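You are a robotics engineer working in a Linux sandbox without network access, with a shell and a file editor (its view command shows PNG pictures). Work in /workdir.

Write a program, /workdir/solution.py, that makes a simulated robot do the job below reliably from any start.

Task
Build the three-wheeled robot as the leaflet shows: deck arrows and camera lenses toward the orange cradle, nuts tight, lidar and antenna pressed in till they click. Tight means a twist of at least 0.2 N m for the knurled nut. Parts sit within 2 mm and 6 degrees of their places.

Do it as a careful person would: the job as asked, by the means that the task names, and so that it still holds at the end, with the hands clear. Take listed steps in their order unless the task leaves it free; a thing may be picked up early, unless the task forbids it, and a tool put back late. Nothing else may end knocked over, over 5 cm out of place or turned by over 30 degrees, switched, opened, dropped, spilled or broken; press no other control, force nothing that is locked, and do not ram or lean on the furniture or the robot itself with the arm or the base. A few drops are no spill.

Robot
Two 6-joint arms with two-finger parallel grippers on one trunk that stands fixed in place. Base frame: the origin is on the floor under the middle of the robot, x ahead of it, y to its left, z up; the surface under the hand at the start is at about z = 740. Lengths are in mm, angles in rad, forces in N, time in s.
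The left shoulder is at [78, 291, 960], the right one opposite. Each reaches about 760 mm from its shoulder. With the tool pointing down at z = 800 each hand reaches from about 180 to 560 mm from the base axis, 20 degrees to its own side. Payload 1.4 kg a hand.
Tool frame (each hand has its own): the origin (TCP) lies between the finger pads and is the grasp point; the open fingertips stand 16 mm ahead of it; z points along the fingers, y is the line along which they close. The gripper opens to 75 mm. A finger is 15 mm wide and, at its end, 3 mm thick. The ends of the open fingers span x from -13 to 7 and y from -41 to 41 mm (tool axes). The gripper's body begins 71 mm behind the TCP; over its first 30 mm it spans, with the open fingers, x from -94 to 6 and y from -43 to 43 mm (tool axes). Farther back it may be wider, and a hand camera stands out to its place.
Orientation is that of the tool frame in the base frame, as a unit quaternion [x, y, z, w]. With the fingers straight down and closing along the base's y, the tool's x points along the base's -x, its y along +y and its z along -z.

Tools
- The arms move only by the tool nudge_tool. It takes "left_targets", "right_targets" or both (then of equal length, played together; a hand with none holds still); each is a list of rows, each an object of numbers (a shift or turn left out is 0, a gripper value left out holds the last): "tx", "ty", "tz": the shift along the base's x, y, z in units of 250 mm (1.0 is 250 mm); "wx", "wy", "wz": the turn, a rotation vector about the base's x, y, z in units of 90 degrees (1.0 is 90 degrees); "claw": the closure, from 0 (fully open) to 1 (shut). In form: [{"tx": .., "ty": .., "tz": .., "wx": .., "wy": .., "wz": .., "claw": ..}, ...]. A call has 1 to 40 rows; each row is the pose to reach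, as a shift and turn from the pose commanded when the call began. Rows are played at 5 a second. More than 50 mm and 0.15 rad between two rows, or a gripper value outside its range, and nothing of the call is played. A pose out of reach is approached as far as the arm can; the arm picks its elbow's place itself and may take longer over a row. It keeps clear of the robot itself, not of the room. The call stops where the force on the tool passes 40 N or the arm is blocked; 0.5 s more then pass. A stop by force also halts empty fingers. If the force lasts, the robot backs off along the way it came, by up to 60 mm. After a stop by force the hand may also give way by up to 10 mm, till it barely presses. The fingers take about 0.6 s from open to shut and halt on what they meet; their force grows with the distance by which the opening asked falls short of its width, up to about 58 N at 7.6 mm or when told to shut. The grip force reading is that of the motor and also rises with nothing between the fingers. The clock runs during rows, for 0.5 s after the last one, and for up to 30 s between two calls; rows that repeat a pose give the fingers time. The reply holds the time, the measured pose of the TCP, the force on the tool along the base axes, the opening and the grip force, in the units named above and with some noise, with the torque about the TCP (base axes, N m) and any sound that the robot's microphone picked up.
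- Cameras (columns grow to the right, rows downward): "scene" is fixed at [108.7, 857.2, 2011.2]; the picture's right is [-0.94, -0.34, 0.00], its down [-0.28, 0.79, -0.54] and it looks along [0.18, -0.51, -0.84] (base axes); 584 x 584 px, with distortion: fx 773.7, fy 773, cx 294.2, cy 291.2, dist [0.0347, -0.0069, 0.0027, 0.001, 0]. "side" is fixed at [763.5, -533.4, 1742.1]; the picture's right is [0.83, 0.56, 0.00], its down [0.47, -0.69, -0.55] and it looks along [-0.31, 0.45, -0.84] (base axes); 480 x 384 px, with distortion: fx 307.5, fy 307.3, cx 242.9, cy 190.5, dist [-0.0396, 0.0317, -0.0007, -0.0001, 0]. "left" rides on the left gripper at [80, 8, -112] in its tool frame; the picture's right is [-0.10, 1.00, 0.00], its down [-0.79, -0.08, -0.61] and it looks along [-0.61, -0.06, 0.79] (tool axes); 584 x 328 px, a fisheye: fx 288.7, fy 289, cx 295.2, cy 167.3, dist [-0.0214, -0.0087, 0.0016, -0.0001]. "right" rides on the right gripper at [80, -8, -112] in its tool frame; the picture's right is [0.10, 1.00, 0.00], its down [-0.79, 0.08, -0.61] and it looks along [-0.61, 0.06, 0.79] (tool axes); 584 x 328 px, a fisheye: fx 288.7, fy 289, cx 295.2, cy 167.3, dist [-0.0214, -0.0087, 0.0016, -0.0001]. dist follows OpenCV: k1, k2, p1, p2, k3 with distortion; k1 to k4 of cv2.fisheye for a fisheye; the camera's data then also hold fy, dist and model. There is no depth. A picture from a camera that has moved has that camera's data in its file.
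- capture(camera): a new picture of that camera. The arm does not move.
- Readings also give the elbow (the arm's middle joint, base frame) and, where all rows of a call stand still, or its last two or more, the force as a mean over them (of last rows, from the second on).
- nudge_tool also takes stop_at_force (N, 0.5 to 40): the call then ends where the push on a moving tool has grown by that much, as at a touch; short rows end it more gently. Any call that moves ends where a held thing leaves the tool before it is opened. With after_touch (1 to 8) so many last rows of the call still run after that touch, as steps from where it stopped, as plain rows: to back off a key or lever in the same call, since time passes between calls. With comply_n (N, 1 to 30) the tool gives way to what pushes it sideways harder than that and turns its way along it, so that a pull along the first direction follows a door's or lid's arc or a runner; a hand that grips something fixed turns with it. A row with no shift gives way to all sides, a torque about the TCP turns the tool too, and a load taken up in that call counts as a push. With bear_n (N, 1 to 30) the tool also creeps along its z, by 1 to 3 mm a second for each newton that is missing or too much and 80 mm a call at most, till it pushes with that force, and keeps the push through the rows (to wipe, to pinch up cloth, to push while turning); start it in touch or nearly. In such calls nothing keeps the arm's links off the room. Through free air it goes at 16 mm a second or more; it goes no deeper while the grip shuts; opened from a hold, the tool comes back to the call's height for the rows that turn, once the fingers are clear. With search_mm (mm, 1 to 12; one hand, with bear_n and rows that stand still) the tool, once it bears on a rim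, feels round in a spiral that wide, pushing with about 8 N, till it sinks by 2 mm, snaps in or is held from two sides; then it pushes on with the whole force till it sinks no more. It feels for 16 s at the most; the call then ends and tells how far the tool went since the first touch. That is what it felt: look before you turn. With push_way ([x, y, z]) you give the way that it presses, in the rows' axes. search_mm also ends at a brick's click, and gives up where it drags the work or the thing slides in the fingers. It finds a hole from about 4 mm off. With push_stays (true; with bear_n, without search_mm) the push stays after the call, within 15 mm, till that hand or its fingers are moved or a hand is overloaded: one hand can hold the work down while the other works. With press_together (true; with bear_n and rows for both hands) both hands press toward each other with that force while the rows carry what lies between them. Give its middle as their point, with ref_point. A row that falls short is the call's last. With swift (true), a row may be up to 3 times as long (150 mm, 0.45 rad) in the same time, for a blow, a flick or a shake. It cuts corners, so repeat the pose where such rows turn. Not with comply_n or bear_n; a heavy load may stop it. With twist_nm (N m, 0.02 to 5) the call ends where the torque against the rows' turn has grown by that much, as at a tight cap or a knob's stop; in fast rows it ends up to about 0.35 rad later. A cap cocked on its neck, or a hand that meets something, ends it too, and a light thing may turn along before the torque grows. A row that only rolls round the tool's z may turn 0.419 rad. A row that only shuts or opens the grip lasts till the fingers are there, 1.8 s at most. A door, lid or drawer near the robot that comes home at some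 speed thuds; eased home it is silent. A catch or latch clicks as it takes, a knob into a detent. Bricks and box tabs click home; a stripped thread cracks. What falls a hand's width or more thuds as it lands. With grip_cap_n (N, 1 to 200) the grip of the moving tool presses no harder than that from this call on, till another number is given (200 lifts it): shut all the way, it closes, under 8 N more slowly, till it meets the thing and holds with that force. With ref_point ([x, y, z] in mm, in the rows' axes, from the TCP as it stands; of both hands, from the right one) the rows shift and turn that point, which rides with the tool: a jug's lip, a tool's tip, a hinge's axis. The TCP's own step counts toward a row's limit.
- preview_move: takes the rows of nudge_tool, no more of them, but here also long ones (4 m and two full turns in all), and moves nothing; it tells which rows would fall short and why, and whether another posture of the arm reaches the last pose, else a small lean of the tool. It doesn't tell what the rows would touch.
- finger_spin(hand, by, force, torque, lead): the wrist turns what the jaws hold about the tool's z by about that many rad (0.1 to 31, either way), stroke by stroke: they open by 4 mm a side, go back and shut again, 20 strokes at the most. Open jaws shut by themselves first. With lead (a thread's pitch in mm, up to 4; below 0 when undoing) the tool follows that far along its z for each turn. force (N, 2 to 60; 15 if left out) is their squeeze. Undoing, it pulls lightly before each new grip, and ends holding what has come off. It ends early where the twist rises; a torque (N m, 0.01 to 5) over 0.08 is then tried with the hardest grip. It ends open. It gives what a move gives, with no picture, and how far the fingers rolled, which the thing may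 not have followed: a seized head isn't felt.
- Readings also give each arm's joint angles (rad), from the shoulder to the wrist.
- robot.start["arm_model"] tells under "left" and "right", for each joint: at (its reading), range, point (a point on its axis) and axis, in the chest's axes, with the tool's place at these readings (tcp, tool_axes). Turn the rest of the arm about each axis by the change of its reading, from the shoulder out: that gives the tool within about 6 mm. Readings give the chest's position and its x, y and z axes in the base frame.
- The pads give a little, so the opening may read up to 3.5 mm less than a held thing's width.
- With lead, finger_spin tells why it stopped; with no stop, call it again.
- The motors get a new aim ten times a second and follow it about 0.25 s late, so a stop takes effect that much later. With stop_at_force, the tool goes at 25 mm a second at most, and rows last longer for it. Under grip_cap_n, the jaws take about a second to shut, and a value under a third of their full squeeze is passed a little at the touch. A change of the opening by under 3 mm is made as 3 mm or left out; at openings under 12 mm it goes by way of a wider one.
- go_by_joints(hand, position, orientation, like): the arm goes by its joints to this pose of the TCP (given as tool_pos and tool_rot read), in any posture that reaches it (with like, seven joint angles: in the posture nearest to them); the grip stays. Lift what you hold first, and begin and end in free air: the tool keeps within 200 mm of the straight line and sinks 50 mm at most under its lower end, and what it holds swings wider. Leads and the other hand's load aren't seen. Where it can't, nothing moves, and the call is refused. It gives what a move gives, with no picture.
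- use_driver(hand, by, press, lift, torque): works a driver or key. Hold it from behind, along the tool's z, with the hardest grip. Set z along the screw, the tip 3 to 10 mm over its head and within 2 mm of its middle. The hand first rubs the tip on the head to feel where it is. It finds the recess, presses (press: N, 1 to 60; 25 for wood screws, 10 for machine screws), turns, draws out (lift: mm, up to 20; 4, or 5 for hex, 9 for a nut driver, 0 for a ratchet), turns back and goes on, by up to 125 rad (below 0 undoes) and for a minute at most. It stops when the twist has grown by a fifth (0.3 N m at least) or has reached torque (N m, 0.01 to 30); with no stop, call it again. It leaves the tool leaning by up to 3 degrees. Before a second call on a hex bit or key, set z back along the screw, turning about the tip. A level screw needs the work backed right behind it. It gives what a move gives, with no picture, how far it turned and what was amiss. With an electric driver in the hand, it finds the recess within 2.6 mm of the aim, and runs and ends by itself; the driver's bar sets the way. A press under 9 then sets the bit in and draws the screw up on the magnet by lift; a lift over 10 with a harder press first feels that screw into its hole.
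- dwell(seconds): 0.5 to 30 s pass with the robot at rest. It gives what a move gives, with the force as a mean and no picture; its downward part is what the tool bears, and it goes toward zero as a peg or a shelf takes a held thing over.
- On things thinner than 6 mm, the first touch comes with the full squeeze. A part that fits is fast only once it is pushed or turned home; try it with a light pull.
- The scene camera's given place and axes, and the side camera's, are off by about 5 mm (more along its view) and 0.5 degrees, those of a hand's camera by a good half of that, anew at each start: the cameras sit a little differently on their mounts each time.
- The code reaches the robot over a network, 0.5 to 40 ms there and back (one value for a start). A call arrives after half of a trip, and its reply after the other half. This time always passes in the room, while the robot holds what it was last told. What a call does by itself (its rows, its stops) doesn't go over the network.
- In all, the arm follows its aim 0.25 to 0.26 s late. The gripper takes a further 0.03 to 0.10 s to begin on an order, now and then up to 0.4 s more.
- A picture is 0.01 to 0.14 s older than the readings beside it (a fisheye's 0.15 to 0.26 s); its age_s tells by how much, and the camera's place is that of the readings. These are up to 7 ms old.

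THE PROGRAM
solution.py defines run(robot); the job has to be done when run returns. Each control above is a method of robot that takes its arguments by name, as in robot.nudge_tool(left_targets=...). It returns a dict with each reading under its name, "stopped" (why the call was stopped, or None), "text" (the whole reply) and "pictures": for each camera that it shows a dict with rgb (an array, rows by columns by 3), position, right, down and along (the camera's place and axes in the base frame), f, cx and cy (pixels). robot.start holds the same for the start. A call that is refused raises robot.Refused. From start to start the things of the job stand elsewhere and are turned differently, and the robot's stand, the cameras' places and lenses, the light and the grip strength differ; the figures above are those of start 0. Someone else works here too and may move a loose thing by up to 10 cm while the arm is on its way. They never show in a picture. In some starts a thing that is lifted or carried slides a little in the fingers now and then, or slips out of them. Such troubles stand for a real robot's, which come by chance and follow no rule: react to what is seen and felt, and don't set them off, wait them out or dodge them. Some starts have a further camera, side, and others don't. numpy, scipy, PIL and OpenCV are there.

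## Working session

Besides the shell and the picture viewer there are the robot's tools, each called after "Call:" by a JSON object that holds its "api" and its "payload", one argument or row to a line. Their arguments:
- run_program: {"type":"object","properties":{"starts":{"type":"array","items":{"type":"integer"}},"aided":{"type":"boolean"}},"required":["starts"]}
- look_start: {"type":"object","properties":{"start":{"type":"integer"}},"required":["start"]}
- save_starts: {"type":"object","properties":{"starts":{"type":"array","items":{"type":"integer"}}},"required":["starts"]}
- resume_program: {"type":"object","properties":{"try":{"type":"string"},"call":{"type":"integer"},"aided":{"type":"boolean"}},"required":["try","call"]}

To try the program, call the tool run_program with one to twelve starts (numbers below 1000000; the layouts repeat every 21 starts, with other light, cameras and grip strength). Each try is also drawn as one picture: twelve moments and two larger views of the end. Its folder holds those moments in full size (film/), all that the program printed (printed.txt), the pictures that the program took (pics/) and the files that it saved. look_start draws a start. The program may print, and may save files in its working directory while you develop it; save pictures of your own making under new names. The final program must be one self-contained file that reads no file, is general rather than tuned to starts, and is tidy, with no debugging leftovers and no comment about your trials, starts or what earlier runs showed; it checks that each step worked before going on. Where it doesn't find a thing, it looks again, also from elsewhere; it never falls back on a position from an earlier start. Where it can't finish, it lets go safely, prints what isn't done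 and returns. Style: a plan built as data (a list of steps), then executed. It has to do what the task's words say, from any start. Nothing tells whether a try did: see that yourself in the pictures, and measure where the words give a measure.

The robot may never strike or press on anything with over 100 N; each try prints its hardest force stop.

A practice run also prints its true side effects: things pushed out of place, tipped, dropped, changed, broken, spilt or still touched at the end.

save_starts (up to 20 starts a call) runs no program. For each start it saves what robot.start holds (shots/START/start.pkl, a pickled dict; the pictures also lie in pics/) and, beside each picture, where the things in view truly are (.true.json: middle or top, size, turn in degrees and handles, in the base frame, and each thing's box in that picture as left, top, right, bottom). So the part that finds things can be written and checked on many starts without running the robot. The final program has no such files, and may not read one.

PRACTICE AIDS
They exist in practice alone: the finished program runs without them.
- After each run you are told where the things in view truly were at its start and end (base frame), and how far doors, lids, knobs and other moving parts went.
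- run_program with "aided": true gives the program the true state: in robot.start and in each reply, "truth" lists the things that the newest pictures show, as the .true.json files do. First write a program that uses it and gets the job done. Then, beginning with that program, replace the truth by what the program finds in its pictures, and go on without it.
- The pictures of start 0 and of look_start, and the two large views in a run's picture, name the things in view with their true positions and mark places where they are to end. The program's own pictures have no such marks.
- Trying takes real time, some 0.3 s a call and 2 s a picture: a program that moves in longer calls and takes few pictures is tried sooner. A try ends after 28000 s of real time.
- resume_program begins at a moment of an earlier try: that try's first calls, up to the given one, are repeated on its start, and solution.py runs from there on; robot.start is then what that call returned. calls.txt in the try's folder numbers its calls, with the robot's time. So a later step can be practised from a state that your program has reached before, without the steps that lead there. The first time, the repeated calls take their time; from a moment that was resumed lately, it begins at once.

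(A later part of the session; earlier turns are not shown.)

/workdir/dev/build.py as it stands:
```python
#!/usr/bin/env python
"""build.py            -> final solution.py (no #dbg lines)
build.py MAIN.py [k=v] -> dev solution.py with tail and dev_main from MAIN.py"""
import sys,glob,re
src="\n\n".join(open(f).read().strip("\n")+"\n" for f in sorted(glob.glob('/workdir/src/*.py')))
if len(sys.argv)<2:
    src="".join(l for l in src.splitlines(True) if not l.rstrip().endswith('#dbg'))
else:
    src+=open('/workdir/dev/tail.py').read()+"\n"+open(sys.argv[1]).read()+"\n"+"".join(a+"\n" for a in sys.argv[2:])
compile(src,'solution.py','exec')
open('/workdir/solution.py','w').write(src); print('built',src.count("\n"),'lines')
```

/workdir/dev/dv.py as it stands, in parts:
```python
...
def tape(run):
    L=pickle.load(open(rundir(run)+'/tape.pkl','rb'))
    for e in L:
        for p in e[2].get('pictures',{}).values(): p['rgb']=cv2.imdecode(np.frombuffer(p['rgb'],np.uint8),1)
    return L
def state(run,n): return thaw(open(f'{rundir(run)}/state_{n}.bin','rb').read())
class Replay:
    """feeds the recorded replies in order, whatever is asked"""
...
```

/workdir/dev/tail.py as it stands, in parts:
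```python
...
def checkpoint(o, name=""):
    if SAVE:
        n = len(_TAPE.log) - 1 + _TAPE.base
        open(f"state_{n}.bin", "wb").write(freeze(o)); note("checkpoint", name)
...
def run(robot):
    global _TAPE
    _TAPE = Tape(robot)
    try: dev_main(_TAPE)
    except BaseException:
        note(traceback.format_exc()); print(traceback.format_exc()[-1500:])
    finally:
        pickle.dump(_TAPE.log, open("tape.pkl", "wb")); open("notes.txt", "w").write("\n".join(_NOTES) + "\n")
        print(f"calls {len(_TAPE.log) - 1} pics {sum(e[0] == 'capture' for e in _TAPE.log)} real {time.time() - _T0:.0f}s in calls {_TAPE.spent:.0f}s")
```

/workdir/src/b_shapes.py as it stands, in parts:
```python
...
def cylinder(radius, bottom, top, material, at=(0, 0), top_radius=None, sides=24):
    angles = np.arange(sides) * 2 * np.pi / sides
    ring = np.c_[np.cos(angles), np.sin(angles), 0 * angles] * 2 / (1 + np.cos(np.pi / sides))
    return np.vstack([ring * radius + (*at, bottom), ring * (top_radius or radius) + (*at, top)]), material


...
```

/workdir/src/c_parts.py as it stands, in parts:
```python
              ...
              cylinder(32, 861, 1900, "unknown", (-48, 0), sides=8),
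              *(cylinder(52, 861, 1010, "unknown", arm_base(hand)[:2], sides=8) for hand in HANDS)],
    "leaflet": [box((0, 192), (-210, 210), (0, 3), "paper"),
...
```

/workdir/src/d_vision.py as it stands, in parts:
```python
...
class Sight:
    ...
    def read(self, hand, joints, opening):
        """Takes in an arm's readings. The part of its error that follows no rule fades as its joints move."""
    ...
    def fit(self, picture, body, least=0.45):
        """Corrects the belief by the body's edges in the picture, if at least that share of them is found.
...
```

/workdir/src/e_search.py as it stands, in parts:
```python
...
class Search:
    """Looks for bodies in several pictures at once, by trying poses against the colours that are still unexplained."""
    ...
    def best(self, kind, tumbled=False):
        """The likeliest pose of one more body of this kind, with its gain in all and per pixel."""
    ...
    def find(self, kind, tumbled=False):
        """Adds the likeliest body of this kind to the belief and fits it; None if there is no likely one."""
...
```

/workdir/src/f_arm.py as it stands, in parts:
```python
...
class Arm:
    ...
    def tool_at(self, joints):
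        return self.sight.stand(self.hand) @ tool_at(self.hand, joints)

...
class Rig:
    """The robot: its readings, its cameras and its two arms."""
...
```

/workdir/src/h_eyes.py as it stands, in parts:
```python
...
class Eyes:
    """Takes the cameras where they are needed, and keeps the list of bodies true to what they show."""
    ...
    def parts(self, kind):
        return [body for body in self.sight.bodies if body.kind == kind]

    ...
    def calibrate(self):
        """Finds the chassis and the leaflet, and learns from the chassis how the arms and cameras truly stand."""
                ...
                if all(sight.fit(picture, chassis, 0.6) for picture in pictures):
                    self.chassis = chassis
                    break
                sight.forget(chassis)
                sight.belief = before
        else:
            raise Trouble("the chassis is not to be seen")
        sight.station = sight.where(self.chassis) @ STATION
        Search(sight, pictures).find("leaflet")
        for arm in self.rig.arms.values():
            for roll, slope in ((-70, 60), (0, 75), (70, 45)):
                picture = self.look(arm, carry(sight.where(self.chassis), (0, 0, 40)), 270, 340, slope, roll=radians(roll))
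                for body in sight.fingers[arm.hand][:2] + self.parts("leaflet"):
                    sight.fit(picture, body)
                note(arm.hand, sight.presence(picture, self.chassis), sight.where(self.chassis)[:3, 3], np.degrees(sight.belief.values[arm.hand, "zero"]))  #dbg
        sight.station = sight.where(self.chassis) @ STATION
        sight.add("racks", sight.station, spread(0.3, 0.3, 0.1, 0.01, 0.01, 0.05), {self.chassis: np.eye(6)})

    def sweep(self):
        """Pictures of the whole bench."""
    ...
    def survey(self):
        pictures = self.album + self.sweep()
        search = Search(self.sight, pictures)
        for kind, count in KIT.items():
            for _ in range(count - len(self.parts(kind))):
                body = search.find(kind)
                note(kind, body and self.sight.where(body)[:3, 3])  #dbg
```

```bash
cd /workdir; for r in runs/011*; do echo $r; grep -E "chassis|leaflet|\] [a-z]" $r/notes.txt | cut -c1-200; done
```

```text
runs/011_start10
[4 5s]    fit left chassis 0.78 320 (3.29 7811.13) moved [-30.7   32.61 -33.73   3.18   5.05   1.59] sd [43.24 43.43 18.17  2.51  2.71  8.42]
[4 6s]    fit right chassis 0.78 320 (2.95 6213.78) moved [-18.39  -9.46   7.7   -1.62  -2.06   1.18] sd [28.53 28.9  21.6   2.47  2.72  3.52]
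[6 9s]    fit left chassis 0.87 320 (4.02 22980.31) moved [ 3.55 -8.05  8.18 -0.7   0.28 -0.05] sd [3.89 5.4  5.1  0.64 0.85 0.47]
[6 10s] left (4.02 22980.85) [538.75  78.44 740.01] [-0.22 -0.03 -0.23 -5.74  0.47  2.25]
[8 12s]    fit left chassis 0.64 320 (3.62 20615.88) moved [-11.94  -3.39   3.31   0.11   1.08  -0.39] sd [4.11 2.08 1.83 0.33 0.6  0.28]
[8 12s] left (3.62 20617.30) [539.06  76.08 740.01] [-0.02 -0.03 -0.02 -6.57  0.87  3.18]
[10 15s]    fit left chassis 0.76 320 (2.59 18301.16) moved [ 2.62  5.17 -2.11  0.62  0.06  0.45] sd [2.77 2.07 1.9  0.35 0.45 0.26]
[10 15s] left (2.60 18301.39) [538.74  76.98 740.01] [-0.15 -0.02  0.29 -6.91  0.87  2.7 ]
[13 20s]    fit right chassis 0.84 320 (3.81 22493.05) moved [-4.69  9.76  4.01  0.9  -0.57  0.25] sd [4.27 5.16 6.61 0.76 0.62 0.44]
[13 20s] right (3.81 22493.05) [538.59  80.84 740.01] [-0.86  0.45  0.28 -0.29 -1.65  2.83]
[15 23s]    fit right chassis 0.79 320 (3.68 19942.35) moved [-1.22 -1.01 -0.59 -0.11  0.12  0.17] sd [2.28 2.59 2.26 0.36 0.36 0.31]
[15 23s] right (3.68 19944.22) [538.14  80.39 740.01] [-0.83  0.41  0.26 -0.18 -1.66  2.99]
[17 26s]    fit right chassis 0.77 320 (3.61 21170.14) moved [-3.97  2.1  -1.95 -0.03  0.39  0.36] sd [2.94 2.12 2.03 0.29 0.57 0.32]
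[17 26s] right (3.61 21163.06) [538.39  81.   740.01] [-0.92  0.58  0.12 -0.15 -1.77  2.9 ]
[17 27s] checkpoint calibrated
[20 31s]    fit left chassis 0.76 320 (3.63 9937.17) moved [ 1.16  0.91  0.31 -0.02 -0.1   0.14] sd [3.08 2.05 2.08 0.25 0.41 0.26]
[22 33s]    fit left chassis 0.70 189 (3.06 2088.18) moved [-1.23 -5.47  5.22 -0.63 -0.21 -0.13] sd [3.78 2.94 3.46 0.42 0.42 0.23]
runs/011_start2
[4 5s]    fit left chassis 0.72 320 (3.13 7017.92) moved [-32.94 -26.13  23.39  -2.95  -1.57  -0.33] sd [43.71 42.9  18.92  2.5   2.7   8.43]
[4 6s]    fit right chassis 0.79 320 (3.52 7153.63) moved [23.47  2.24 24.01  1.48 -3.04 -1.07] sd [28.14 28.46 18.11  2.47  2.71  3.55]
[4 6s]    fit left leaflet 0.58 69 (3.38 4549.40) moved [-13.75  12.84  -0.2    1.28   0.49  -4.78] sd [11.05 16.7   1.79  0.36  0.33  4.24]
[4 6s]    fit right leaflet 0.70 25 (3.94 541.91) moved [-9.28 -1.   -0.66 -0.22  0.13 -1.58] sd [8.65 2.23 1.6  0.33 0.32 0.56]
[6 10s]    fit left chassis 0.81 320 (3.95 19168.81) moved [ 4.42 -0.27 -1.06 -0.92 -0.61 -0.86] sd [4.9  4.42 5.13 0.5  0.63 0.46]
[6 10s]    fit left leaflet 0.99 7 (4.78 215.94) moved [ 1.54 -0.12  0.87 -0.08 -0.25 -0.02] sd [7.44 1.24 1.03 0.22 0.27 0.4 ]
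[6 10s] left (3.95 19259.68) [519.8  -23.17 740.01] [-0.24  0.12  0.75  1.21 -0.91 -0.28]
[8 12s]    fit left chassis 0.73 320 (3.63 20527.90) moved [ 3.67 -1.57 -0.08 -0.5  -0.32 -0.11] sd [3.55 2.67 1.59 0.35 0.49 0.27]
[8 12s]    fit left leaflet 0.66 64 (3.39 8481.93) moved [-4.6   0.05  0.22  0.02 -0.04  0.  ] sd [7.01 1.15 0.73 0.14 0.15 0.38]
[8 12s] left (3.63 20538.79) [520.34 -22.77 740.01] [-0.35  0.07  0.7   1.59 -1.16 -0.63]
[10 15s]    fit left chassis 0.73 320 (3.54 17185.45) moved [ 2.72  3.77 -0.77  0.23 -0.26  0.24] sd [2.7  1.9  2.01 0.33 0.42 0.24]
[10 15s]    fit left leaflet 0.39 127 (2.78 22316.03) moved [-2.63 -0.34 -0.46 -0.08  0.06  0.18] sd [2.17 1.01 0.79 0.18 0.13 0.3 ]
[10 15s] left (3.54 17185.45) [520.25 -22.3  740.01] [-0.37 -0.02  0.75  1.84 -1.2  -0.64]
[13 19s]    fit right chassis 0.81 320 (3.87 20237.74) moved [-2.45 -0.98 -0.99  0.43  0.01  0.04] sd [3.43 4.7  4.04 0.72 0.53 0.42]
[13 19s]    fit right leaflet 0.73 116 (2.80 24540.87) moved [-0.45  0.82  0.25  0.42 -0.01 -0.29] sd [2.16 0.99 1.   0.21 0.23 0.3 ]
[13 19s] right (3.88 20194.55) [519.82 -23.89 740.01] [-0.19  0.39  0.2   2.48 -0.44 -1.75]
[15 23s]    fit right chassis 0.84 320 (4.14 22058.00) moved [ 2.94  6.27  0.7   0.38 -0.56  0.69] sd [3.64 2.99 2.21 0.39 0.52 0.3 ]
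[15 23s]    fit right leaflet 0.90 111 (3.52 4513.79) moved [-1.42 -0.67 -0.18  0.13  0.05 -0.26] sd [1.6  0.92 0.69 0.16 0.15 0.27]
[15 23s] right (4.15 22042.42) [520.54 -23.51 740.01] [-0.34  0.42  0.13  2.88 -0.66 -1.75]
[17 26s]    fit right chassis 0.84 320 (3.65 20504.60) moved [-0.11  0.68 -0.85 -0.08  0.05  0.08] sd [2.39 2.28 1.92 0.34 0.37 0.24]
[17 26s]    fit right leaflet 0.82 88 (2.64 15354.94) moved [-0.38  0.33  0.2   0.11  0.04 -0.08] sd [1.29 0.69 0.6  0.13 0.14 0.23]
[17 26s] right (3.69 20434.02) [520.78 -23.56 740.01] [-0.37  0.41  0.21  2.81 -0.65 -1.85]
[17 27s] checkpoint calibrated
[20 31s]    fit left chassis 0.67 269 (3.63 5266.54) moved [ 0.49  3.56 -1.42  0.3   0.05  0.2 ] sd [2.58 2.13 2.08 0.27 0.34 0.22]
[22 34s]    fit left chassis 0.67 320 (3.27 4444.21) moved [-2.88  1.9  -5.09  0.43  0.3  -0.17] sd [3.81 2.66 3.71 0.42 0.42 0.24]
[28 41s]    fit left chassis 0.93 21 (2.99 819.91) moved [ 3.96  1.93 -1.19  0.19 -0.49  0.16] sd [2.91 1.81 1.65 0.25 0.43 0.25]
[31 45s]    fit right chassis 0.71 320 (2.69 6113.17) moved [-0.68 -2.17 -1.8  -0.26  0.13 -0.04] sd [3.28 1.87 2.19 0.28 0.4  0.28]
[33 47s]    fit right chassis 0.73 320 (2.35 4739.73) moved [-0.72 -1.06 -0.77 -0.12 -0.02  0.01] sd [3.3  2.6  2.74 0.38 0.35 0.23]
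[39 55s]    fit right chassis 0.90 122 (4.03 3100.64) moved [ 3.86 -1.22  0.16 -0.11 -0.48 -0.2 ] sd [2.82 1.76 1.68 0.24 0.44 0.23]
[41 58s]    fit scene chassis 0.85 320 (3.68 4958.27) moved [11.35  0.72  3.97 -0.12 -0.42 -0.02] sd [11.8  10.5   9.63  0.5   0.5   0.63]
[42 59s]    fit side chassis 0.56 47 (1.01 443.78) moved [-5.43 12.14  8.8   0.33  0.03  0.17] sd [20.13 17.96 17.28  0.5   0.5   0.58]
[42 67s]    fit left lower 0.34 320 (4.07 15660.22) moved [ 0.09 -2.36  0.85  7.8  -3.49  0.91] sd [5.76 5.79 3.3  6.   6.   4.02]
[42 67s]    fit left lower 0.30 320 (4.10 15529.45) moved [ 0.56 -1.34  0.48  6.98 -3.37 -0.25] sd [5.76 5.79 3.3  6.   6.   4.02]
[42 67s]    fit left lower 0.31 320 (3.80 10462.26) moved [ 2.14  0.1   1.66  2.36 -4.51 -2.38] sd [5.76 5.81 3.22 6.   6.   4.01]
[42 67s]    fit left lower 0.29 320 (3.81 10483.93) moved [ 2.08  0.05  1.7   2.47 -4.45 -0.97] sd [5.76 5.81 3.22 6.   6.   4.01]
[42 67s]    fit left lower 0.34 320 (3.60 8782.36) moved [ 4.67  0.94 -1.77  4.14 -4.83 -4.01] sd [5.73 5.79 3.17 6.   6.   4.01]
[42 68s]    fit left lower 0.31 320 (3.81 7338.44) moved [ 4.18 -2.73  0.69  2.1  -4.39 -1.93] sd [5.75 5.82 3.22 6.   6.   4.01]
[42 68s]    fit left lower 0.30 320 (3.81 7336.16) moved [ 4.16 -2.64  0.72  2.11 -4.36 -1.99] sd [5.75 5.82 3.22 6.   6.   4.01]
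[42 68s]    fit scene lower 0.42 249 (3.70 5709.73) moved [ 1.11 -7.12  0.31  5.91 -4.09 -0.33] sd [5.62 6.27 4.15 6.   6.01 4.01]
[42 68s]    fit scene lower 0.42 249 (3.70 5710.25) moved [ 1.11 -7.12  0.3   5.9  -4.11 -0.33] sd [5.62 6.27 4.15 6.   6.01 4.01]
[42 68s]    fit left lower 0.32 259 (3.97 5801.86) moved [ 4.4  -1.55 -0.18  3.17 -4.37  0.76] sd [5.74 5.79 3.19 6.   6.   4.01]
[42 68s]    fit right lower 0.44 181 (3.19 3749.71) moved [ 1.03  1.44  2.78  3.36 -4.18 -0.51] sd [5.74 5.79 3.15 6.   6.   4.01]
[42 68s]    fit left lower 0.10 58 (5.22 1706.93) moved [-0.73 -3.7   0.67  7.11 -1.6  -0.59] sd [6.08 6.08 3.61 6.01 6.01 4.02]
[42 68s]    fit left lower 0.10 58 (5.22 1706.93) moved [-0.73 -3.7   0.67  7.11 -1.6  -0.59] sd [6.08 6.08 3.61 6.01 6.01 4.02]
[42 68s]    fit right lower 0.56 104 (3.25 2348.25) moved [ 2.69  0.81  0.06  2.79 -5.33 -4.76] sd [5.73 5.79 3.15 6.   6.   4.01]
[42 68s]    fit left lower 0.34 103 (4.00 2700.56) moved [-1.57 -0.63  2.66  0.29  0.81  0.19] sd [2.41 1.14 2.53 0.64 0.71 1.58]
[42 68s]    fit right lower 0.42 129 (2.81 1933.35) moved [-2.19 -0.82  2.79  0.12  0.29 -0.47] sd [2.49 1.2  2.55 0.63 0.71 1.58]
[42 68s]    fit right lower 0.38 120 (3.14 1812.80) moved [-2.15 -1.03  4.43  0.34  0.93 -0.75] sd [2.45 1.27 2.49 0.63 0.72 1.58]
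[42 68s]    fit right lower 0.38 120 (3.14 1812.80) moved [-2.15 -1.03  4.43  0.34  0.93 -0.75] sd [2.45 1.27 2.49 0.63 0.72 1.58]
[42 68s]    fit right lower 0.51 52 (3.84 1244.66) moved [-1.61 -0.47  2.13 -0.42  0.33 -1.16] sd [2.36 1.14 2.46 0.63 0.71 1.58]
[42 68s]    fit left lower 0.90 19 (4.62 47.97) moved [ 0.25 -2.99  1.53 -0.16  0.01  0.03] sd [2.59 1.88 1.95 0.53 0.61 1.01]
[42 68s]    fit left lower 0.90 17 (4.61 47.96) moved [ 0.11 -0.05  0.07  0.01  0.    0.02] sd [0.95 0.24 1.5  0.5  0.55 0.97]
[42 69s] lower [550.1  223.01 750.2 ]
[42 70s]    fit right upper 0.88 320 (4.04 13581.50) moved [-2.83  1.81  5.   -1.07 -3.88  2.27] sd [5.52 5.09 3.26 6.   6.   4.01]
[42 70s]    fit right upper 0.87 320 (4.03 13550.64) moved [ 0.    0.04  0.2   0.02 -0.15 -0.01] sd [0.15 0.26 0.73 0.56 0.81 0.29]
[42 70s]    fit right upper 0.91 237 (4.98 10134.99) moved [ 2.9  -4.83 -0.03 -0.3   0.04 -0.35] sd [2.63 1.7  1.56 0.48 0.68 0.33]
[42 70s]    fit right upper 0.92 237 (4.97 10139.62) moved [-0.07 -0.07  0.15  0.03  0.07 -0.01] sd [0.42 0.28 0.62 0.24 0.28 0.21]
[42 70s]    fit left upper 0.83 284 (4.59 7595.98) moved [ 0.7   0.15  0.7  -0.31 -0.48  0.21] sd [0.68 0.31 1.19 0.29 0.3  0.22]
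[42 70s]    fit right upper 0.93 115 (5.29 6967.79) moved [ 1.53  0.24 -0.21 -0.02 -0.17 -0.01] sd [1.98 1.68 1.39 0.3  0.36 0.25]
[42 70s]    fit right upper 0.93 116 (5.29 6962.77) moved [ 0.    0.03 -0.12 -0.01 -0.02 -0.  ] sd [0.17 0.21 0.74 0.22 0.22 0.17]
[42 70s]    fit right upper 0.90 183 (4.77 6023.82) moved [ 0.94  0.22  1.03 -0.13 -0.11  0.18] sd [0.53 0.3  0.71 0.2  0.2  0.16]
[42 70s]    fit left upper 0.80 289 (4.13 5300.32) moved [-0.73 -0.02  0.42 -0.12  0.01 -0.08] sd [0.53 0.26 0.69 0.19 0.19 0.14]
[42 70s]    fit right upper 0.90 277 (4.54 5239.28) moved [ 0.25  0.23 -0.2   0.02 -0.05 -0.  ] sd [0.62 0.43 0.91 0.17 0.17 0.13]
[42 70s]    fit right upper 0.87 214 (3.70 5206.79) moved [ 0.14  0.2  -0.5   0.04 -0.03  0.02] sd [0.65 0.56 0.74 0.15 0.17 0.17]
[42 70s]    fit right upper 0.87 212 (3.70 5203.02) moved [ 0.12  0.03 -0.13  0.01 -0.03  0.02] sd [0.37 0.21 0.47 0.14 0.16 0.13]
[42 71s]    fit right upper 0.88 198 (3.90 3016.66) moved [ 0.05 -0.26  0.04 -0.02 -0.06  0.02] sd [0.68 0.56 0.7  0.17 0.19 0.16]
[42 71s]    fit right upper 0.88 208 (3.90 3016.29) moved [ 0.03 -0.04  0.02 -0.01 -0.04 -0.  ] sd [0.52 0.41 0.47 0.14 0.16 0.13]
[42 71s]    fit right upper 0.86 192 (3.83 3469.93) moved [-0.04 -0.06  0.53 -0.15 -0.01  0.02] sd [0.44 0.21 0.54 0.14 0.14 0.11]
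[42 71s]    fit left upper 0.74 146 (4.22 2665.05) moved [-0.43 -0.14  0.7  -0.17  0.03 -0.07] sd [0.57 0.51 0.71 0.18 0.16 0.15]
[42 71s]    fit scene upper 0.91 169 (4.50 2341.19) moved [-0.18 -0.62 -1.58  0.15  0.06 -0.03] sd [1.05 2.52 2.32 0.25 0.27 0.24]
[42 71s]    fit scene upper 0.91 167 (4.49 2347.73) moved [-0.02 -0.04 -0.07 -0.01  0.01 -0.01] sd [0.32 2.26 1.66 0.16 0.22 0.13]
[42 71s]    fit left upper 0.75 117 (3.95 1591.15) moved [-0.88  0.11  0.94 -0.1  -0.01 -0.07] sd [0.82 0.41 0.79 0.14 0.14 0.12]
[42 71s]    fit side upper 0.92 59 (3.80 692.09) moved [ 0.45  0.65 -0.27 -0.02 -0.06  0.02] sd [3.7  5.21 5.32 0.25 0.33 0.37]
[42 71s]    fit side upper 0.91 56 (3.80 692.43) moved [-0.15 -0.12  0.15  0.   -0.02 -0.02] sd [2.72 3.35 3.73 0.17 0.21 0.22]
[42 71s] upper [ 567.6  -259.43  752.87]
[42 73s]    fit left battery 0.83 154 (1.87 4006.94) moved [-0.72 -0.07 -2.    0.06 -0.08  0.59] sd [4.06 3.84 3.34 2.01 2.01 4.01]
[42 73s]    fit left battery 0.83 153 (1.87 3999.69) moved [ 0.13  0.13 -0.22  0.11 -0.13 -0.01] sd [0.94 0.9  1.53 1.07 1.01 0.46]
[42 73s]    fit left battery 0.87 148 (1.61 3890.50) moved [ 1.18  1.07  3.9  -0.29  0.36  0.12] sd [1.98 1.82 1.76 0.86 0.85 0.41]
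[42 73s]    fit left battery 0.87 148 (1.62 3910.18) moved [-0.01 -0.07  0.74 -0.09  0.08 -0.03] sd [0.33 0.41 0.96 0.76 0.63 0.25]
[42 73s]    fit left battery 0.77 106 (2.43 2072.72) moved [ 0.44 -0.77 -1.2   0.12 -0.46 -0.1 ] sd [1.28 0.95 1.24 0.76 0.63 0.26]
[42 73s]    fit left battery 0.84 86 (2.43 2073.68) moved [ 0.02 -0.14 -0.07 -0.2  -0.08 -0.  ] sd [0.88 0.3  0.73 0.55 0.4  0.21]
[42 73s]    fit left battery 0.83 114 (2.94 2083.15) moved [ 0.18 -0.36 -1.07  0.21  0.06 -0.02] sd [1.32 0.63 1.16 0.51 0.34 0.22]
[42 73s]    fit left battery 0.84 113 (2.94 2085.18) moved [ 0.   -0.    0.05  0.14  0.01 -0.  ] sd [0.25 0.49 0.48 0.43 0.28 0.18]
[42 73s]    fit scene battery 0.94 97 (2.23 1691.67) moved [ 1.02  3.42  2.36 -0.02 -0.02 -0.09] sd [1.13 2.21 2.98 0.42 0.35 0.22]
[42 73s]    fit scene battery 0.94 97 (2.23 1694.18) moved [ 0.06  0.28  0.53 -0.02  0.    0.  ] sd [0.36 1.37 2.52 0.41 0.31 0.17]
[42 73s]    fit left battery 0.77 92 (2.77 1256.04) moved [ 0.27 -0.1   0.19  0.12 -0.08  0.01] sd [0.77 0.53 1.08 0.37 0.25 0.17]
[42 73s]    fit left battery 0.74 58 (3.28 1149.57) moved [-0.29 -0.   -0.42  0.13 -0.02  0.03] sd [0.72 0.44 0.89 0.35 0.24 0.16]
[42 73s]    fit right battery 0.79 25 (3.37 828.27) moved [-1.02  0.01  1.09  0.17  0.09  0.08] sd [0.69 0.42 0.88 0.35 0.23 0.16]
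[42 73s]    fit right battery 0.80 31 (3.72 499.69) moved [ 0.01  0.13  0.51  0.16 -0.02 -0.02] sd [0.8  0.44 0.82 0.34 0.24 0.17]
[42 73s]    fit right battery 0.80 32 (3.72 500.24) moved [-0.06  0.08  0.05  0.09 -0.01 -0.01] sd [0.38 0.43 0.42 0.32 0.23 0.15]
[42 73s] battery [527.35 402.18 738.87]
[42 74s]    fit left computer 0.71 119 (4.06 1111.09) moved [ 0.33  1.02 -0.99  1.28  1.06  0.87] sd [3.43 3.5  3.26 2.01 2.01 4.01]
[42 74s]    fit left computer 0.76 87 (4.09 1106.16) moved [ 0.23  0.02 -0.55  0.39  0.11  0.09] sd [1.2  0.29 1.88 1.22 0.81 0.58]
[42 74s]    fit scene computer 0.83 89 (5.12 739.04) moved [ 0.9   0.54  1.32 -0.28 -0.48 -0.11] sd [1.04 1.18 2.65 1.02 0.65 0.46]
[42 74s]    fit scene computer 0.83 78 (5.12 741.31) moved [ 0.03 -0.03  0.08 -0.28 -0.08 -0.08] sd [0.47 0.94 1.8  0.72 0.53 0.36]
[42 74s]    fit left computer 0.73 60 (4.75 744.01) moved [-0.09 -0.06  0.36 -0.22  0.04 -0.04] sd [0.6  0.59 0.98 0.6  0.48 0.34]
[42 74s]    fit left computer 0.72 62 (4.75 743.91) moved [-0.04 -0.04  0.06 -0.15  0.01 -0.02] sd [0.54 0.26 0.57 0.56 0.4  0.27]
[42 74s]    fit right computer 0.65 41 (4.61 411.42) moved [ 0.18 -0.02  0.03  0.05  0.02  0.03] sd [0.69 0.49 0.76 0.53 0.38 0.25]
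[42 74s]    fit left computer 0.65 32 (4.47 303.97) moved [-1.13  0.98 -0.09 -0.16  0.03  0.14] sd [1.12 0.87 1.21 0.51 0.35 0.28]
[42 74s]    fit left computer 0.64 29 (4.48 302.52) moved [-0.07  0.03 -0.04 -0.09  0.02  0.  ] sd [0.61 0.33 0.42 0.49 0.31 0.23]
[42 74s]    fit left computer 0.74 20 (4.20 283.89) moved [ 0.32 -0.39 -0.15 -0.15 -0.02 -0.05] sd [0.65 0.36 0.57 0.47 0.3  0.23]
[42 74s]    fit left computer 0.55 18 (3.56 226.91) moved [ 0.05 -0.06  0.02  0.01 -0.01 -0.03] sd [0.7  0.34 0.55 0.46 0.29 0.23]
[42 74s]    fit left computer 0.49 18 (3.56 227.77) moved [ 0.04 -0.05  0.    0.   -0.01 -0.03] sd [0.69 0.27 0.52 0.45 0.29 0.23]
[42 74s]    fit left computer 0.71 6 (3.56 74.11) moved [-0.22  0.12 -0.    0.03  0.03  0.04] sd [0.55 0.37 0.84 0.45 0.29 0.22]
< truncated lines 124-175 >
...) moved [ 0.01 -0.04 -0.04 -0.07 -0.01 -0.03] sd [0.27 0.62 0.48 0.33 0.35 2.49]
[42 81s]    fit side lidar 0.84 25 (0.40 119.39) moved [ 0.53  0.33 -0.62  0.05 -0.01 -0.11] sd [2.33 2.71 3.2  0.34 0.37 2.45]
[42 81s]    fit side lidar 0.83 25 (0.41 119.34) moved [ 0.23  0.16 -0.28  0.04 -0.01 -0.09] sd [2.13 2.57 3.04 0.34 0.36 2.44]
[42 81s]    fit left lidar 0.78 11 (2.21 111.00) moved [-0.14 -0.02  0.35 -0.03  0.03 -0.2 ] sd [0.35 0.4  0.47 0.33 0.34 2.43]
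[42 81s] lidar [ 400.39 -289.28  740.55]
[42 83s]    fit right antenna 0.87 46 (2.62 433.91) moved [ 4.58 -0.7   5.53 -0.06 -1.32 -1.44] sd [3.47 3.21 3.17 2.   2.   4.  ]
[42 83s]    fit right antenna 0.86 50 (2.59 438.83) moved [ 0.24 -0.01  1.52 -0.18 -1.11 -0.69] sd [1.95 0.46 2.31 0.33 1.15 3.86]
[42 83s]    fit right antenna 0.93 24 (2.06 237.43) moved [-0.64 -0.12  0.74 -0.13  0.02 -0.36] sd [1.71 0.47 2.14 0.26 0.87 3.49]
[42 83s]    fit right antenna 0.92 29 (2.06 241.64) moved [-0.12 -0.01  0.91 -0.17 -0.31 -0.55] sd [1.08 0.43 1.16 0.25 0.75 3.28]
[42 83s]    fit right antenna 0.94 41 (0.62 153.66) moved [-0.01  0.07  0.5  -0.05 -0.11 -0.43] sd [1.11 0.43 1.09 0.24 0.66 3.17]
[42 83s] antenna [ 615.62 -416.13  748.75]
[42 84s]    fit right long 0.93 56 (2.91 391.50) moved [-1.32  0.54  0.03  0.18  0.67 -0.06] sd [3.03 2.94 3.22 6.   6.   4.  ]
[42 84s]    fit right long 0.93 57 (2.90 392.81) moved [-0.3  -0.03  0.54  0.   -0.03  0.  ] sd [1.27 0.18 2.31 0.4  0.6  3.96]
[42 84s]    fit right long 0.79 45 (3.47 335.88) moved [ 0.5  -0.23 -1.3  -0.05 -0.06 -0.41] sd [1.18 0.55 2.09 0.31 0.48 3.89]
[42 84s]    fit right long 0.77 34 (3.47 336.85) moved [ 0.09 -0.02 -0.18  0.02 -0.07 -0.31] sd [0.76 0.16 0.7  0.27 0.38 3.88]
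[42 84s]    fit left long 0.82 27 (1.96 182.38) moved [ 0.14 -0.09 -0.55 -0.    0.15 -1.93] sd [0.78 0.36 0.85 0.25 0.39 3.87]
[42 84s]    fit right long 0.91 24 (3.22 174.30) moved [ 0.16  0.1   0.06 -0.04  0.01  0.2 ] sd [0.5  0.3  0.58 0.25 0.36 3.83]
[42 84s]    fit right long 0.94 23 (2.25 131.78) moved [ 0.17  0.21 -0.24  0.02  0.   -0.52] sd [0.52 0.27 0.63 0.24 0.35 3.82]
[42 85s]    fit scene long 0.89 24 (2.55 95.64) moved [-0.47 -0.08  0.11 -0.01  0.04  0.34] sd [0.42 0.56 0.65 0.23 0.35 3.79]
[42 85s]    fit scene long 0.90 26 (2.54 95.63) moved [-0.09 -0.02 -0.04 -0.    0.06  0.32] sd [0.23 0.55 0.56 0.23 0.32 3.78]
[42 85s] long [ 757.44 -380.15  764.16]
[42 86s]    fit right long 0.93 54 (2.48 476.97) moved [-0.82 -0.81 -0.06  2.18 -1.3   0.39] sd [2.85 2.85 3.12 6.   6.   4.  ]
[42 86s]    fit right long 0.93 54 (2.48 477.28) moved [-0.03 -0.11  0.23  0.04 -0.02  0.38] sd [0.29 0.99 2.13 0.55 0.35 3.92]
[42 86s]    fit right long 0.90 64 (3.54 396.88) moved [ 0.31  1.44 -3.16 -0.21  0.01 -1.49] sd [0.41 0.9  1.84 0.42 0.26 3.84]
[42 86s]    fit right long 0.89 64 (3.54 395.65) moved [ 0.05  0.15 -0.14  0.18 -0.07 -0.51] sd [0.27 0.56 0.67 0.32 0.23 3.69]
[42 86s]    fit right long 0.91 34 (2.51 181.95) moved [-0.07 -0.13 -0.23 -0.04 -0.13  0.4 ] sd [0.24 0.39 0.69 0.3  0.22 3.57]
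[42 86s]    fit left long 0.69 30 (1.85 183.98) moved [-0.09  0.07 -0.2  -0.13  0.07 -1.29] sd [0.3  0.33 0.59 0.28 0.22 3.52]
[42 86s]    fit scene long 0.84 24 (2.32 109.27) moved [ 0.   -0.02 -0.19 -0.04 -0.02 -0.08] sd [0.19 0.56 0.6  0.27 0.22 3.5 ]
[42 86s]    fit scene long 0.85 24 (2.32 109.24) moved [ 0.   -0.02 -0.16 -0.04 -0.01 -0.1 ] sd [0.17 0.55 0.56 0.27 0.21 3.49]
[42 86s]    fit left long 0.72 14 (1.04 170.80) moved [-0.43  0.02  0.45 -0.04 -0.    0.87] sd [0.31 0.27 0.5  0.27 0.21 3.49]
[42 86s]    fit left long 0.65 17 (1.06 170.67) moved [-0.11 -0.06  0.36 -0.04 -0.01  0.19] sd [0.2  0.27 0.47 0.27 0.2  3.47]
[42 86s]    fit side long 0.82 13 (0.58 33.18) moved [ 0.26  0.29 -0.27  0.02  0.   -0.03] sd [1.96 2.46 2.92 0.28 0.24 3.46]
[42 86s]    fit side long 0.82 13 (0.58 33.17) moved [ 0.19  0.22 -0.19  0.02  0.   -0.03] sd [1.78 2.32 2.71 0.28 0.23 3.46]
[42 86s] long [ 337.3  -170.51  770.76]
[42 87s]    fit right long 0.90 60 (2.91 477.57) moved [-0.74  1.46  0.63 -1.6   0.2   0.09] sd [2.98 2.83 3.17 6.   6.   4.  ]
[42 87s]    fit right long 0.91 59 (2.90 478.92) moved [-0.22  0.15  0.53 -0.04 -0.04  0.07] sd [0.86 0.6  2.14 0.41 0.5  3.97]
[42 87s]    fit left long 0.80 38 (1.23 161.75) moved [-0.03 -0.05  0.06 -0.1  -0.06  0.26] sd [0.81 0.63 1.85 0.31 0.37 3.95]
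[42 87s]    fit left long 0.72 33 (0.39 96.07) moved [-0.44  0.09  0.47 -0.09  0.01  0.15] sd [0.4  0.48 0.68 0.27 0.31 3.95]
[42 87s]    fit scene long 0.90 23 (2.20 83.71) moved [ 0.2  -0.21 -0.33 -0.04 -0.03 -0.39] sd [0.3  0.67 0.65 0.27 0.3  3.95]
[42 87s]    fit scene long 0.90 23 (2.22 83.68) moved [ 0.07 -0.11 -0.13 -0.04  0.   -0.16] sd [0.23 0.64 0.54 0.26 0.29 3.91]
[42 87s]    fit side long 0.89 12 (1.21 33.79) moved [ 0.55  0.95 -0.59  0.01 -0.03 -0.15] sd [1.78 2.21 2.84 0.28 0.3  3.89]
[42 87s]    fit side long 0.90 11 (1.23 33.76) moved [ 0.34  0.49 -0.33  0.   -0.02 -0.07] sd [1.72 2.1  2.81 0.28 0.3  3.88]
[42 87s] long [ 330.81 -500.48  766.58]
[42 89s]    fit right nut 0.93 38 (4.34 473.65) moved [ 0.11  0.2  -1.03  0.19 -2.28  0.01] sd [2.55 2.58 3.14 2.   2.   4.  ]
[42 89s]    fit right nut 0.94 41 (4.35 473.50) moved [ 0.12  0.02  0.05 -0.03 -0.63 -0.42] sd [1.   0.43 1.88 1.56 1.29 4.  ]
[42 89s]    fit right nut 0.90 42 (4.61 286.50) moved [-0.52 -0.03  0.93  0.16  0.73  0.28] sd [0.84 0.42 1.57 1.33 1.06 3.91]
[42 89s]    fit left nut 0.81 43 (4.61 267.75) moved [-0.05 -0.13 -0.   -0.15  0.16 -0.01] sd [0.52 0.33 0.55 1.12 0.86 3.87]
[42 89s]    fit left nut 0.74 36 (4.75 240.01) moved [-0.05 -0.1  -0.43 -0.09  0.32 -0.03] sd [0.48 0.32 0.53 1.01 0.76 3.85]
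[42 89s]    fit right nut 0.84 38 (4.79 223.75) moved [ 0.02 -0.03 -0.04 -0.01 -0.03 -0.08] sd [0.43 0.29 0.43 0.92 0.7  3.85]
[42 89s]    fit left nut 0.79 37 (4.39 233.94) moved [ 0.34 -0.08  0.07 -0.78 -0.1  -0.05] sd [0.38 0.36 0.47 0.83 0.64 3.77]
[42 89s]    fit right nut 0.84 44 (4.41 231.98) moved [-0.55  0.15  0.28  0.06  0.27  0.25] sd [0.45 0.27 0.45 0.73 0.61 3.7 ]
[42 89s]    fit right nut 0.85 43 (4.41 231.84) moved [-0.11  0.04 -0.    0.07  0.2  -0.02] sd [0.31 0.24 0.27 0.67 0.56 3.65]
[42 89s]    fit right nut 0.79 30 (4.52 121.79) moved [ 0.05  0.02  0.21  0.09 -0.05  0.03] sd [0.35 0.22 0.38 0.62 0.53 3.61]
[42 89s]    fit right nut 0.90 27 (4.31 114.91) moved [-0.01  0.04 -0.1   0.09  0.05 -0.28] sd [0.34 0.35 0.35 0.61 0.52 3.61]
[42 89s]    fit right nut 0.90 26 (4.30 114.92) moved [-0.01  0.05 -0.03  0.08  0.03 -0.29] sd [0.33 0.3  0.27 0.59 0.49 3.56]
[42 89s]    fit left nut 0.82 23 (4.33 96.59) moved [-0.01 -0.05  0.09 -0.05 -0.04  0.  ] sd [0.32 0.24 0.33 0.57 0.48 3.51]
[42 89s]    fit scene nut 0.82 33 (4.54 107.73) moved [-0.04 -0.04 -0.08 -0.02  0.06  0.17] sd [0.24 0.5  0.45 0.56 0.47 3.49]
[42 89s]    fit scene nut 0.81 32 (4.54 107.71) moved [-0.03 -0.02 -0.04  0.    0.05  0.12] sd [0.21 0.48 0.42 0.54 0.46 3.46]
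[42 89s]    fit left nut 0.75 14 (3.85 83.59) moved [-0.27 -0.1  -0.26 -0.04  0.06 -0.02] sd [0.41 0.29 0.48 0.52 0.46 3.42]
[42 89s]    fit left nut 0.76 16 (3.86 83.54) moved [-0.25 -0.11 -0.1  -0.08  0.02 -0.02] sd [0.38 0.29 0.35 0.52 0.45 3.42]
[42 89s]    fit side nut 0.85 9 (3.45 23.91) moved [ 0.02  0.01 -0.04 -0.    0.01 -0.16] sd [1.63 2.2  2.29 0.52 0.46 3.42]
[42 89s]    fit side nut 0.85 9 (3.46 23.90) moved [ 0.02  0.02 -0.01 -0.01  0.   -0.16] sd [1.62 2.16 2.26 0.52 0.46 3.42]
[42 89s] nut [ 688.65 -120.88  739.83]
[42 91s]    fit right nut 0.93 37 (4.56 545.11) moved [ 1.39  1.2  -1.63  1.45 -2.3   0.02] sd [2.54 2.53 3.11 2.   2.   4.  ]
[42 91s]    fit right nut 0.94 37 (4.57 543.05) moved [ 0.33  0.31 -0.46  0.56 -0.69 -0.3 ] sd [0.76 0.63 1.73 1.4  1.32 4.  ]
[42 91s]    fit right nut 0.86 42 (4.31 353.22) moved [-1.3  -0.9   2.53 -0.97  0.86 -0.53] sd [0.63 0.55 1.39 1.17 1.07 3.89]
[42 91s]    fit left nut 0.84 42 (4.65 325.31) moved [-0.14 -0.17  0.05 -0.68  0.3  -0.17] sd [0.29 0.31 0.32 0.85 0.89 3.85]
[42 91s]    fit right nut 0.88 40 (4.31 329.46) moved [-0.03 -0.2  -0.29  0.01  0.26  0.61] sd [0.29 0.31 0.31 0.73 0.82 3.79]
[42 91s]    fit right nut 0.88 42 (4.31 329.08) moved [-0.04 -0.06 -0.1  -0.02  0.23 -0.11] sd [0.27 0.29 0.29 0.67 0.73 3.68]
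[42 91s]    fit right nut 0.94 34 (4.35 286.38) moved [ 0.07 -0.    0.01 -0.01 -0.29  0.11] sd [0.28 0.23 0.35 0.63 0.67 3.62]
[42 91s]    fit left nut 0.76 33 (4.56 170.78) moved [-0.21 -0.12  0.21 -0.49  0.38 -0.48] sd [0.25 0.31 0.31 0.61 0.63 3.6 ]
[42 91s]    fit left nut 0.71 36 (4.66 127.74) moved [-0.02 -0.08  0.06 -0.23 -0.11  0.08] sd [0.25 0.27 0.28 0.58 0.6  3.57]
[42 91s]    fit scene nut 0.80 26 (2.47 94.36) moved [-0.04 -0.03  0.1  -0.22  0.09 -0.32] sd [0.2  0.51 0.42 0.56 0.58 3.57]
[42 91s]    fit scene nut 0.80 26 (2.47 94.52) moved [-0.04 -0.04  0.07 -0.21  0.09 -0.29] sd [0.19 0.5  0.4  0.55 0.57 3.55]
[42 91s]    fit side nut 0.85 10 (3.42 28.63) moved [ 0.12  0.16 -0.11 -0.01  0.01 -0.03] sd [1.6  2.08 2.4  0.54 0.58 3.53]
[42 91s]    fit side nut 0.85 10 (3.42 28.63) moved [ 0.1   0.14 -0.1  -0.01  0.01 -0.02] sd [1.59 2.07 2.39 0.54 0.58 3.53]
[42 91s] nut [ 408.15 -219.07  740.32]
[42 93s]    fit right nut 0.90 42 (4.78 275.86) moved [ 0.88  0.71 -1.08  0.12 -0.09 -0.03] sd [2.56 2.56 3.13 2.   2.   4.  ]
[42 93s]    fit right nut 0.90 42 (4.79 274.94) moved [ 0.67  0.09 -0.54  0.06 -0.07  0.04] sd [1.92 0.52 1.57 1.36 1.15 3.95]
[42 93s]    fit right nut 0.81 37 (4.28 177.28) moved [-0.36 -0.16  0.98 -0.39 -0.27  0.  ] sd [1.77 0.5  1.46 1.12 0.92 3.91]
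[42 93s]    fit left nut 0.79 31 (4.57 153.50) moved [-0.13 -0.06  0.22 -0.   -0.04 -0.34] sd [0.56 0.32 0.47 0.98 0.79 3.9 ]
[42 93s]    fit right nut 0.80 14 (2.47 149.09) moved [ 0.24 -0.05 -0.28  0.62 -0.31  0.18] sd [0.43 0.29 0.54 0.89 0.72 3.81]
[42 93s]    fit right nut 0.82 16 (2.49 150.15) moved [ 0.24 -0.06 -0.15  0.35 -0.28 -0.6 ] sd [0.39 0.27 0.52 0.84 0.7  3.8 ]
[42 93s]    fit right nut 0.86 28 (4.47 103.96) moved [ 0.01 -0.02  0.23 -0.09  0.   -0.05] sd [0.45 0.26 0.42 0.79 0.69 3.74]
[42 93s]    fit left nut 0.75 18 (3.95 119.97) moved [-0.24 -0.18  0.14 -0.19 -0.11 -0.78] sd [0.38 0.31 0.36 0.76 0.64 3.69]
[42 93s]    fit scene nut 0.89 24 (4.30 79.19) moved [-0.13 -0.12  0.22 -0.17  0.01 -0.07] sd [0.33 0.53 0.44 0.73 0.63 3.67]
[42 93s]    fit scene nut 0.89 21 (4.31 79.30) moved [-0.03 -0.07  0.08 -0.14  0.02  0.08] sd [0.28 0.52 0.39 0.69 0.61 3.64]
[42 93s]    fit left nut 0.70 14 (2.86 42.29) moved [ 0.14 -0.02  0.16 -0.2  -0.1   0.  ] sd [0.49 0.36 0.42 0.66 0.6  3.62]
[42 93s]    fit left nut 0.65 15 (2.87 42.47) moved [ 0.14 -0.01  0.09 -0.18 -0.1   0.01] sd [0.45 0.36 0.36 0.65 0.59 3.61]
[42 93s]    fit side nut 0.93 10 (4.17 25.90) moved [-0.03 -0.06  0.06 -0.02  0.01 -0.  ] sd [1.63 2.11 2.36 0.65 0.6  3.6 ]
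[42 93s]    fit side nut 0.93 10 (4.17 25.90) moved [-0.03 -0.06  0.05 -0.02  0.01 -0.  ] sd [1.56 1.97 2.23 0.65 0.59 3.6 ]
[42 93s] nut [ 757.57 -313.84  739.6 ]
[42 95s] stereo None
[42 96s]    fit left short 0.79 34 (1.19 333.69) moved [-0.37 -0.04 -1.8   1.13 -0.42  0.25] sd [2.54 2.54 3.11 6.   6.   4.  ]
[42 96s]    fit left short 0.78 36 (1.24 328.62) moved [ 0.3  -0.45 -0.77  0.07  0.23  0.53] sd [0.94 1.36 2.09 2.49 1.82 3.99]
[42 96s]    fit left short 0.88 38 (0.95 346.71) moved [-0.22  0.23  1.02 -1.25 -0.87  0.79] sd [0.87 1.24 1.91 1.89 1.38 3.83]
[42 96s]    fit right short 0.91 39 (1.21 310.28) moved [-0.16  0.24  0.47 -0.37  0.18  1.22] sd [0.17 0.24 0.32 0.73 0.58 3.69]
[42 96s]    fit left short 0.84 36 (0.59 270.43) moved [-0.01  0.04  0.06 -0.02 -0.11 -0.21] sd [0.14 0.21 0.29 0.65 0.47 3.57]
[42 96s]    fit left short 0.79 28 (1.13 180.07) moved [ 0.    0.06 -0.1   0.08 -0.06  0.08] sd [0.19 0.21 0.3  0.63 0.41 3.5 ]
[42 96s]    fit right short 0.90 35 (1.05 171.09) moved [ 0.05 -0.02 -0.08 -0.01  0.01  0.2 ] sd [0.13 0.23 0.24 0.57 0.4  3.5 ]
[42 96s]    fit right short 0.90 35 (1.04 171.03) moved [ 0.02 -0.01 -0.05  0.01  0.02  0.32] sd [0.11 0.23 0.21 0.56 0.37 3.4 ]
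[42 96s]    fit right short 0.85 31 (1.38 134.82) moved [ 0.02 -0.05 -0.2   0.02 -0.03 -0.3 ] sd [0.2  0.21 0.28 0.55 0.35 3.31]
[42 96s]    fit scene short 0.92 19 (1.10 102.16) moved [ 0.02 -0.08 -0.04 -0.03 -0.    0.01] sd [0.13 0.45 0.5  0.53 0.34 3.28]
[42 96s]    fit scene short 0.92 19 (1.10 102.13) moved [ 0.02 -0.06 -0.03 -0.02  0.    0.02] sd [0.13 0.45 0.49 0.52 0.33 3.26]
[42 97s] short [383.79  78.15 753.81]
[42 98s]    fit right short 0.93 39 (0.57 271.02) moved [-0.28 -0.53  2.12 -0.92 -1.31 -0.57] sd [2.53 2.54 3.15 6.   6.   4.  ]
[42 98s]    fit right short 0.90 45 (1.13 252.50) moved [ 0.14  0.38 -1.79  0.45 -0.14  0.6 ] sd [0.54 0.62 2.48 0.64 0.61 3.93]
[42 98s]    fit right short 0.92 40 (1.15 251.28) moved [ 0.04  0.11 -0.14  0.46 -0.04  0.56] sd [0.14 0.36 0.51 0.52 0.46 3.9 ]
[42 98s]    fit left short 0.82 42 (0.50 228.25) moved [-0.05  0.22 -0.28 -0.22  0.16 -1.07] sd [0.16 0.38 0.49 0.48 0.41 3.89]
[42 98s]    fit left short 0.79 30 (1.07 226.43) moved [ 0.15 -0.05 -0.08 -0.39  0.01 -0.85] sd [0.16 0.22 0.35 0.46 0.38 3.86]
[42 98s]    fit left short 0.81 29 (1.10 226.31) moved [ 0.05 -0.03 -0.06 -0.34 -0.02 -0.82] sd [0.12 0.2  0.27 0.44 0.36 3.82]
[42 98s]    fit left short 0.75 41 (0.51 163.77) moved [ 0.04 -0.02 -0.09 -0.27 -0.15 -0.51] sd [0.17 0.21 0.3  0.43 0.34 3.76]
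[42 98s]    fit right short 0.85 36 (0.94 169.68) moved [-0.02 -0.02 -0.09  0.37 -0.03  0.13] sd [0.17 0.19 0.3  0.41 0.32 3.72]
[42 98s]    fit scene short 0.93 25 (0.99 88.36) moved [-0.01 -0.04  0.02 -0.08  0.04 -0.05] sd [0.14 0.45 0.47 0.38 0.31 3.68]
[42 98s]    fit scene short 0.95 24 (0.99 88.32) moved [-0.01 -0.04  0.   -0.07  0.04 -0.03] sd [0.13 0.45 0.45 0.38 0.3  3.64]
[42 98s] short [337.78 -43.85 754.99]
[42 100s]    fit right short 0.92 42 (1.03 272.38) moved [-0.87  0.11  1.23  0.11  1.   -0.12] sd [2.54 2.53 3.13 6.   6.   4.  ]
[42 100s]    fit right short 0.93 38 (1.02 273.48) moved [-0.23 -0.11  0.59 -0.09 -0.05  0.05] sd [0.84 0.5  2.38 0.7  0.73 3.98]
[42 100s]    fit right short 0.82 45 (1.13 253.83) moved [ 0.63  0.28 -1.79 -0.09 -0.05  0.84] sd [0.77 0.45 2.09 0.5  0.54 3.95]
[42 100s]    fit right short 0.84 45 (1.14 253.34) moved [ 0.07 -0.   -0.05  0.08 -0.27  0.63] sd [0.37 0.14 0.58 0.41 0.45 3.81]
[42 100s]    fit right short 0.91 34 (1.47 168.35) moved [ 0.24  0.09 -0.23  0.02 -0.15 -0.45] sd [0.31 0.17 0.47 0.37 0.43 3.74]
[42 100s]    fit left short 0.79 32 (0.37 140.19) moved [ 0.04 -0.02 -0.01 -0.12 -0.03  0.15] sd [0.25 0.18 0.36 0.35 0.41 3.7 ]
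[42 100s]    fit right short 0.90 28 (0.50 95.92) moved [ 0.06  0.03 -0.07  0.02 -0.12  0.1 ] sd [0.28 0.14 0.35 0.34 0.4  3.66]
[42 100s]    fit scene short 0.93 22 (0.81 64.60) moved [ 0.02 -0.02  0.03 -0.05  0.03 -0.26] sd [0.18 0.47 0.39 0.34 0.39 3.65]
[42 100s]    fit scene short 0.93 22 (0.81 64.63) moved [ 0.01 -0.02  0.02 -0.05  0.03 -0.27] sd [0.15 0.46 0.38 0.34 0.38 3.64]
[42 100s] short [ 704.25 -333.78  754.85]
[42 102s] checkpoint surveyed
```

```bash
cd /workdir; cat > tmp/r2.py <<'E'
exec(open('/workdir/dev/dv.py').read())
ECHO=False
L=tape('11_10'); E=state('11_10',17); E.rig.robot=Replay(L,17)
import traceback
try: E.sweep()
except Trouble as e:
    tb=sys.exc_info()[2]
    while tb.tb_next: tb=tb.tb_next
    v=tb.tb_frame.f_locals; print(v['start'],v['goal'],v['ends'],v['best_lack']); a=v['arm']; print(a.tool_at(v['start'])[:3,3],a.tool_at(v['goal'])[:3,3])
    print([b.kind for b in E.sight.bodies]); print(v['best'])
S=E.sight
F=Search(S,E.album[:2]); print(F.best('leaflet')); F=Search(S,E.album[:8]); print(F.best('leaflet'))
E
python tmp/r2.py
```

```text
[ 0.21  0.57  1.48  0.54 -0.46  1.39] [ 0.04  1.05  0.72  0.76 -0.57  1.85] [27.15 27.93] 10.94500732421875
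[520.93 516.5  950.08] [663.13 450.08 957.53]
['trunk', 'chassis', 'racks']
[[ 0.21  0.54  1.25  0.8  -0.46  1.39]
 [ 0.71  0.33  0.84  0.6  -0.24  1.56]
 [ 0.04  1.06  0.65  0.83 -0.57  1.85]
 [ 0.04  1.05  0.72  0.76 -0.57  1.85]]
(array([[  1.  ,  -0.05,   0.  , 762.45],
       [  0.05,   1.  ,  -0.  , -65.1 ],
       [ -0.  ,   0.  ,   1.  , 740.62],
       [  0.  ,   0.  ,   0.  ,   1.  ]]), np.float64(31538.73066262318), np.float64(1.639853147873059))
(array([[  1.  ,   0.02,   0.  , 753.96],
       [ -0.02,   1.  ,  -0.  , -47.66],
       [ -0.  ,   0.  ,   1.  , 740.64],
       [  0.  ,   0.  ,   0.  ,   1.  ]]), np.float64(269176.18181801966), np.float64(1.647972894159819))
```

```bash
cd /workdir; python - <<'E'
p='/workdir/src/c_parts.py'; s=open(p).read()
s=s.replace('cylinder(52, 861, 1010, "unknown"','cylinder(46, 861, 985, "unknown"')
open(p,'w').write(s)
p='/workdir/src/h_eyes.py'; s=open(p).read()
s=s.replace('''        Search(sight, pictures).find("leaflet")
''','')
s=s.replace('''                for body in sight.fingers[arm.hand][:2] + self.parts("leaflet"):
                    sight.fit(picture, body)
''','''                for finger in sight.fingers[arm.hand][:2]:
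                    sight.fit(picture, finger)
''')
s=s.replace('''{self.chassis: np.eye(6)})
''','''{self.chassis: np.eye(6)})
        Search(sight, self.album).find("leaflet")
''')
s=s.replace("pictures = self.album + self.sweep()\n        search = Search(self.sight, pictures)","self.sweep()\n        search = Search(self.sight, self.album)")
open(p,'w').write(s)
E
cat > dev/m_survey.py <<'E'
def dev_main(robot):
    rig = Rig(robot); eyes = Eyes(rig)
    eyes.calibrate(); checkpoint(eyes, "calibrated")
    eyes.sweep(); checkpoint(eyes, "swept")
E
sed -i 's/print(traceback.format_exc()\[-1500:\])/print(traceback.format_exc()[-300:])/' dev/tail.py
python dev/build.py dev/m_survey.py
```

```text
built 1556 lines
```

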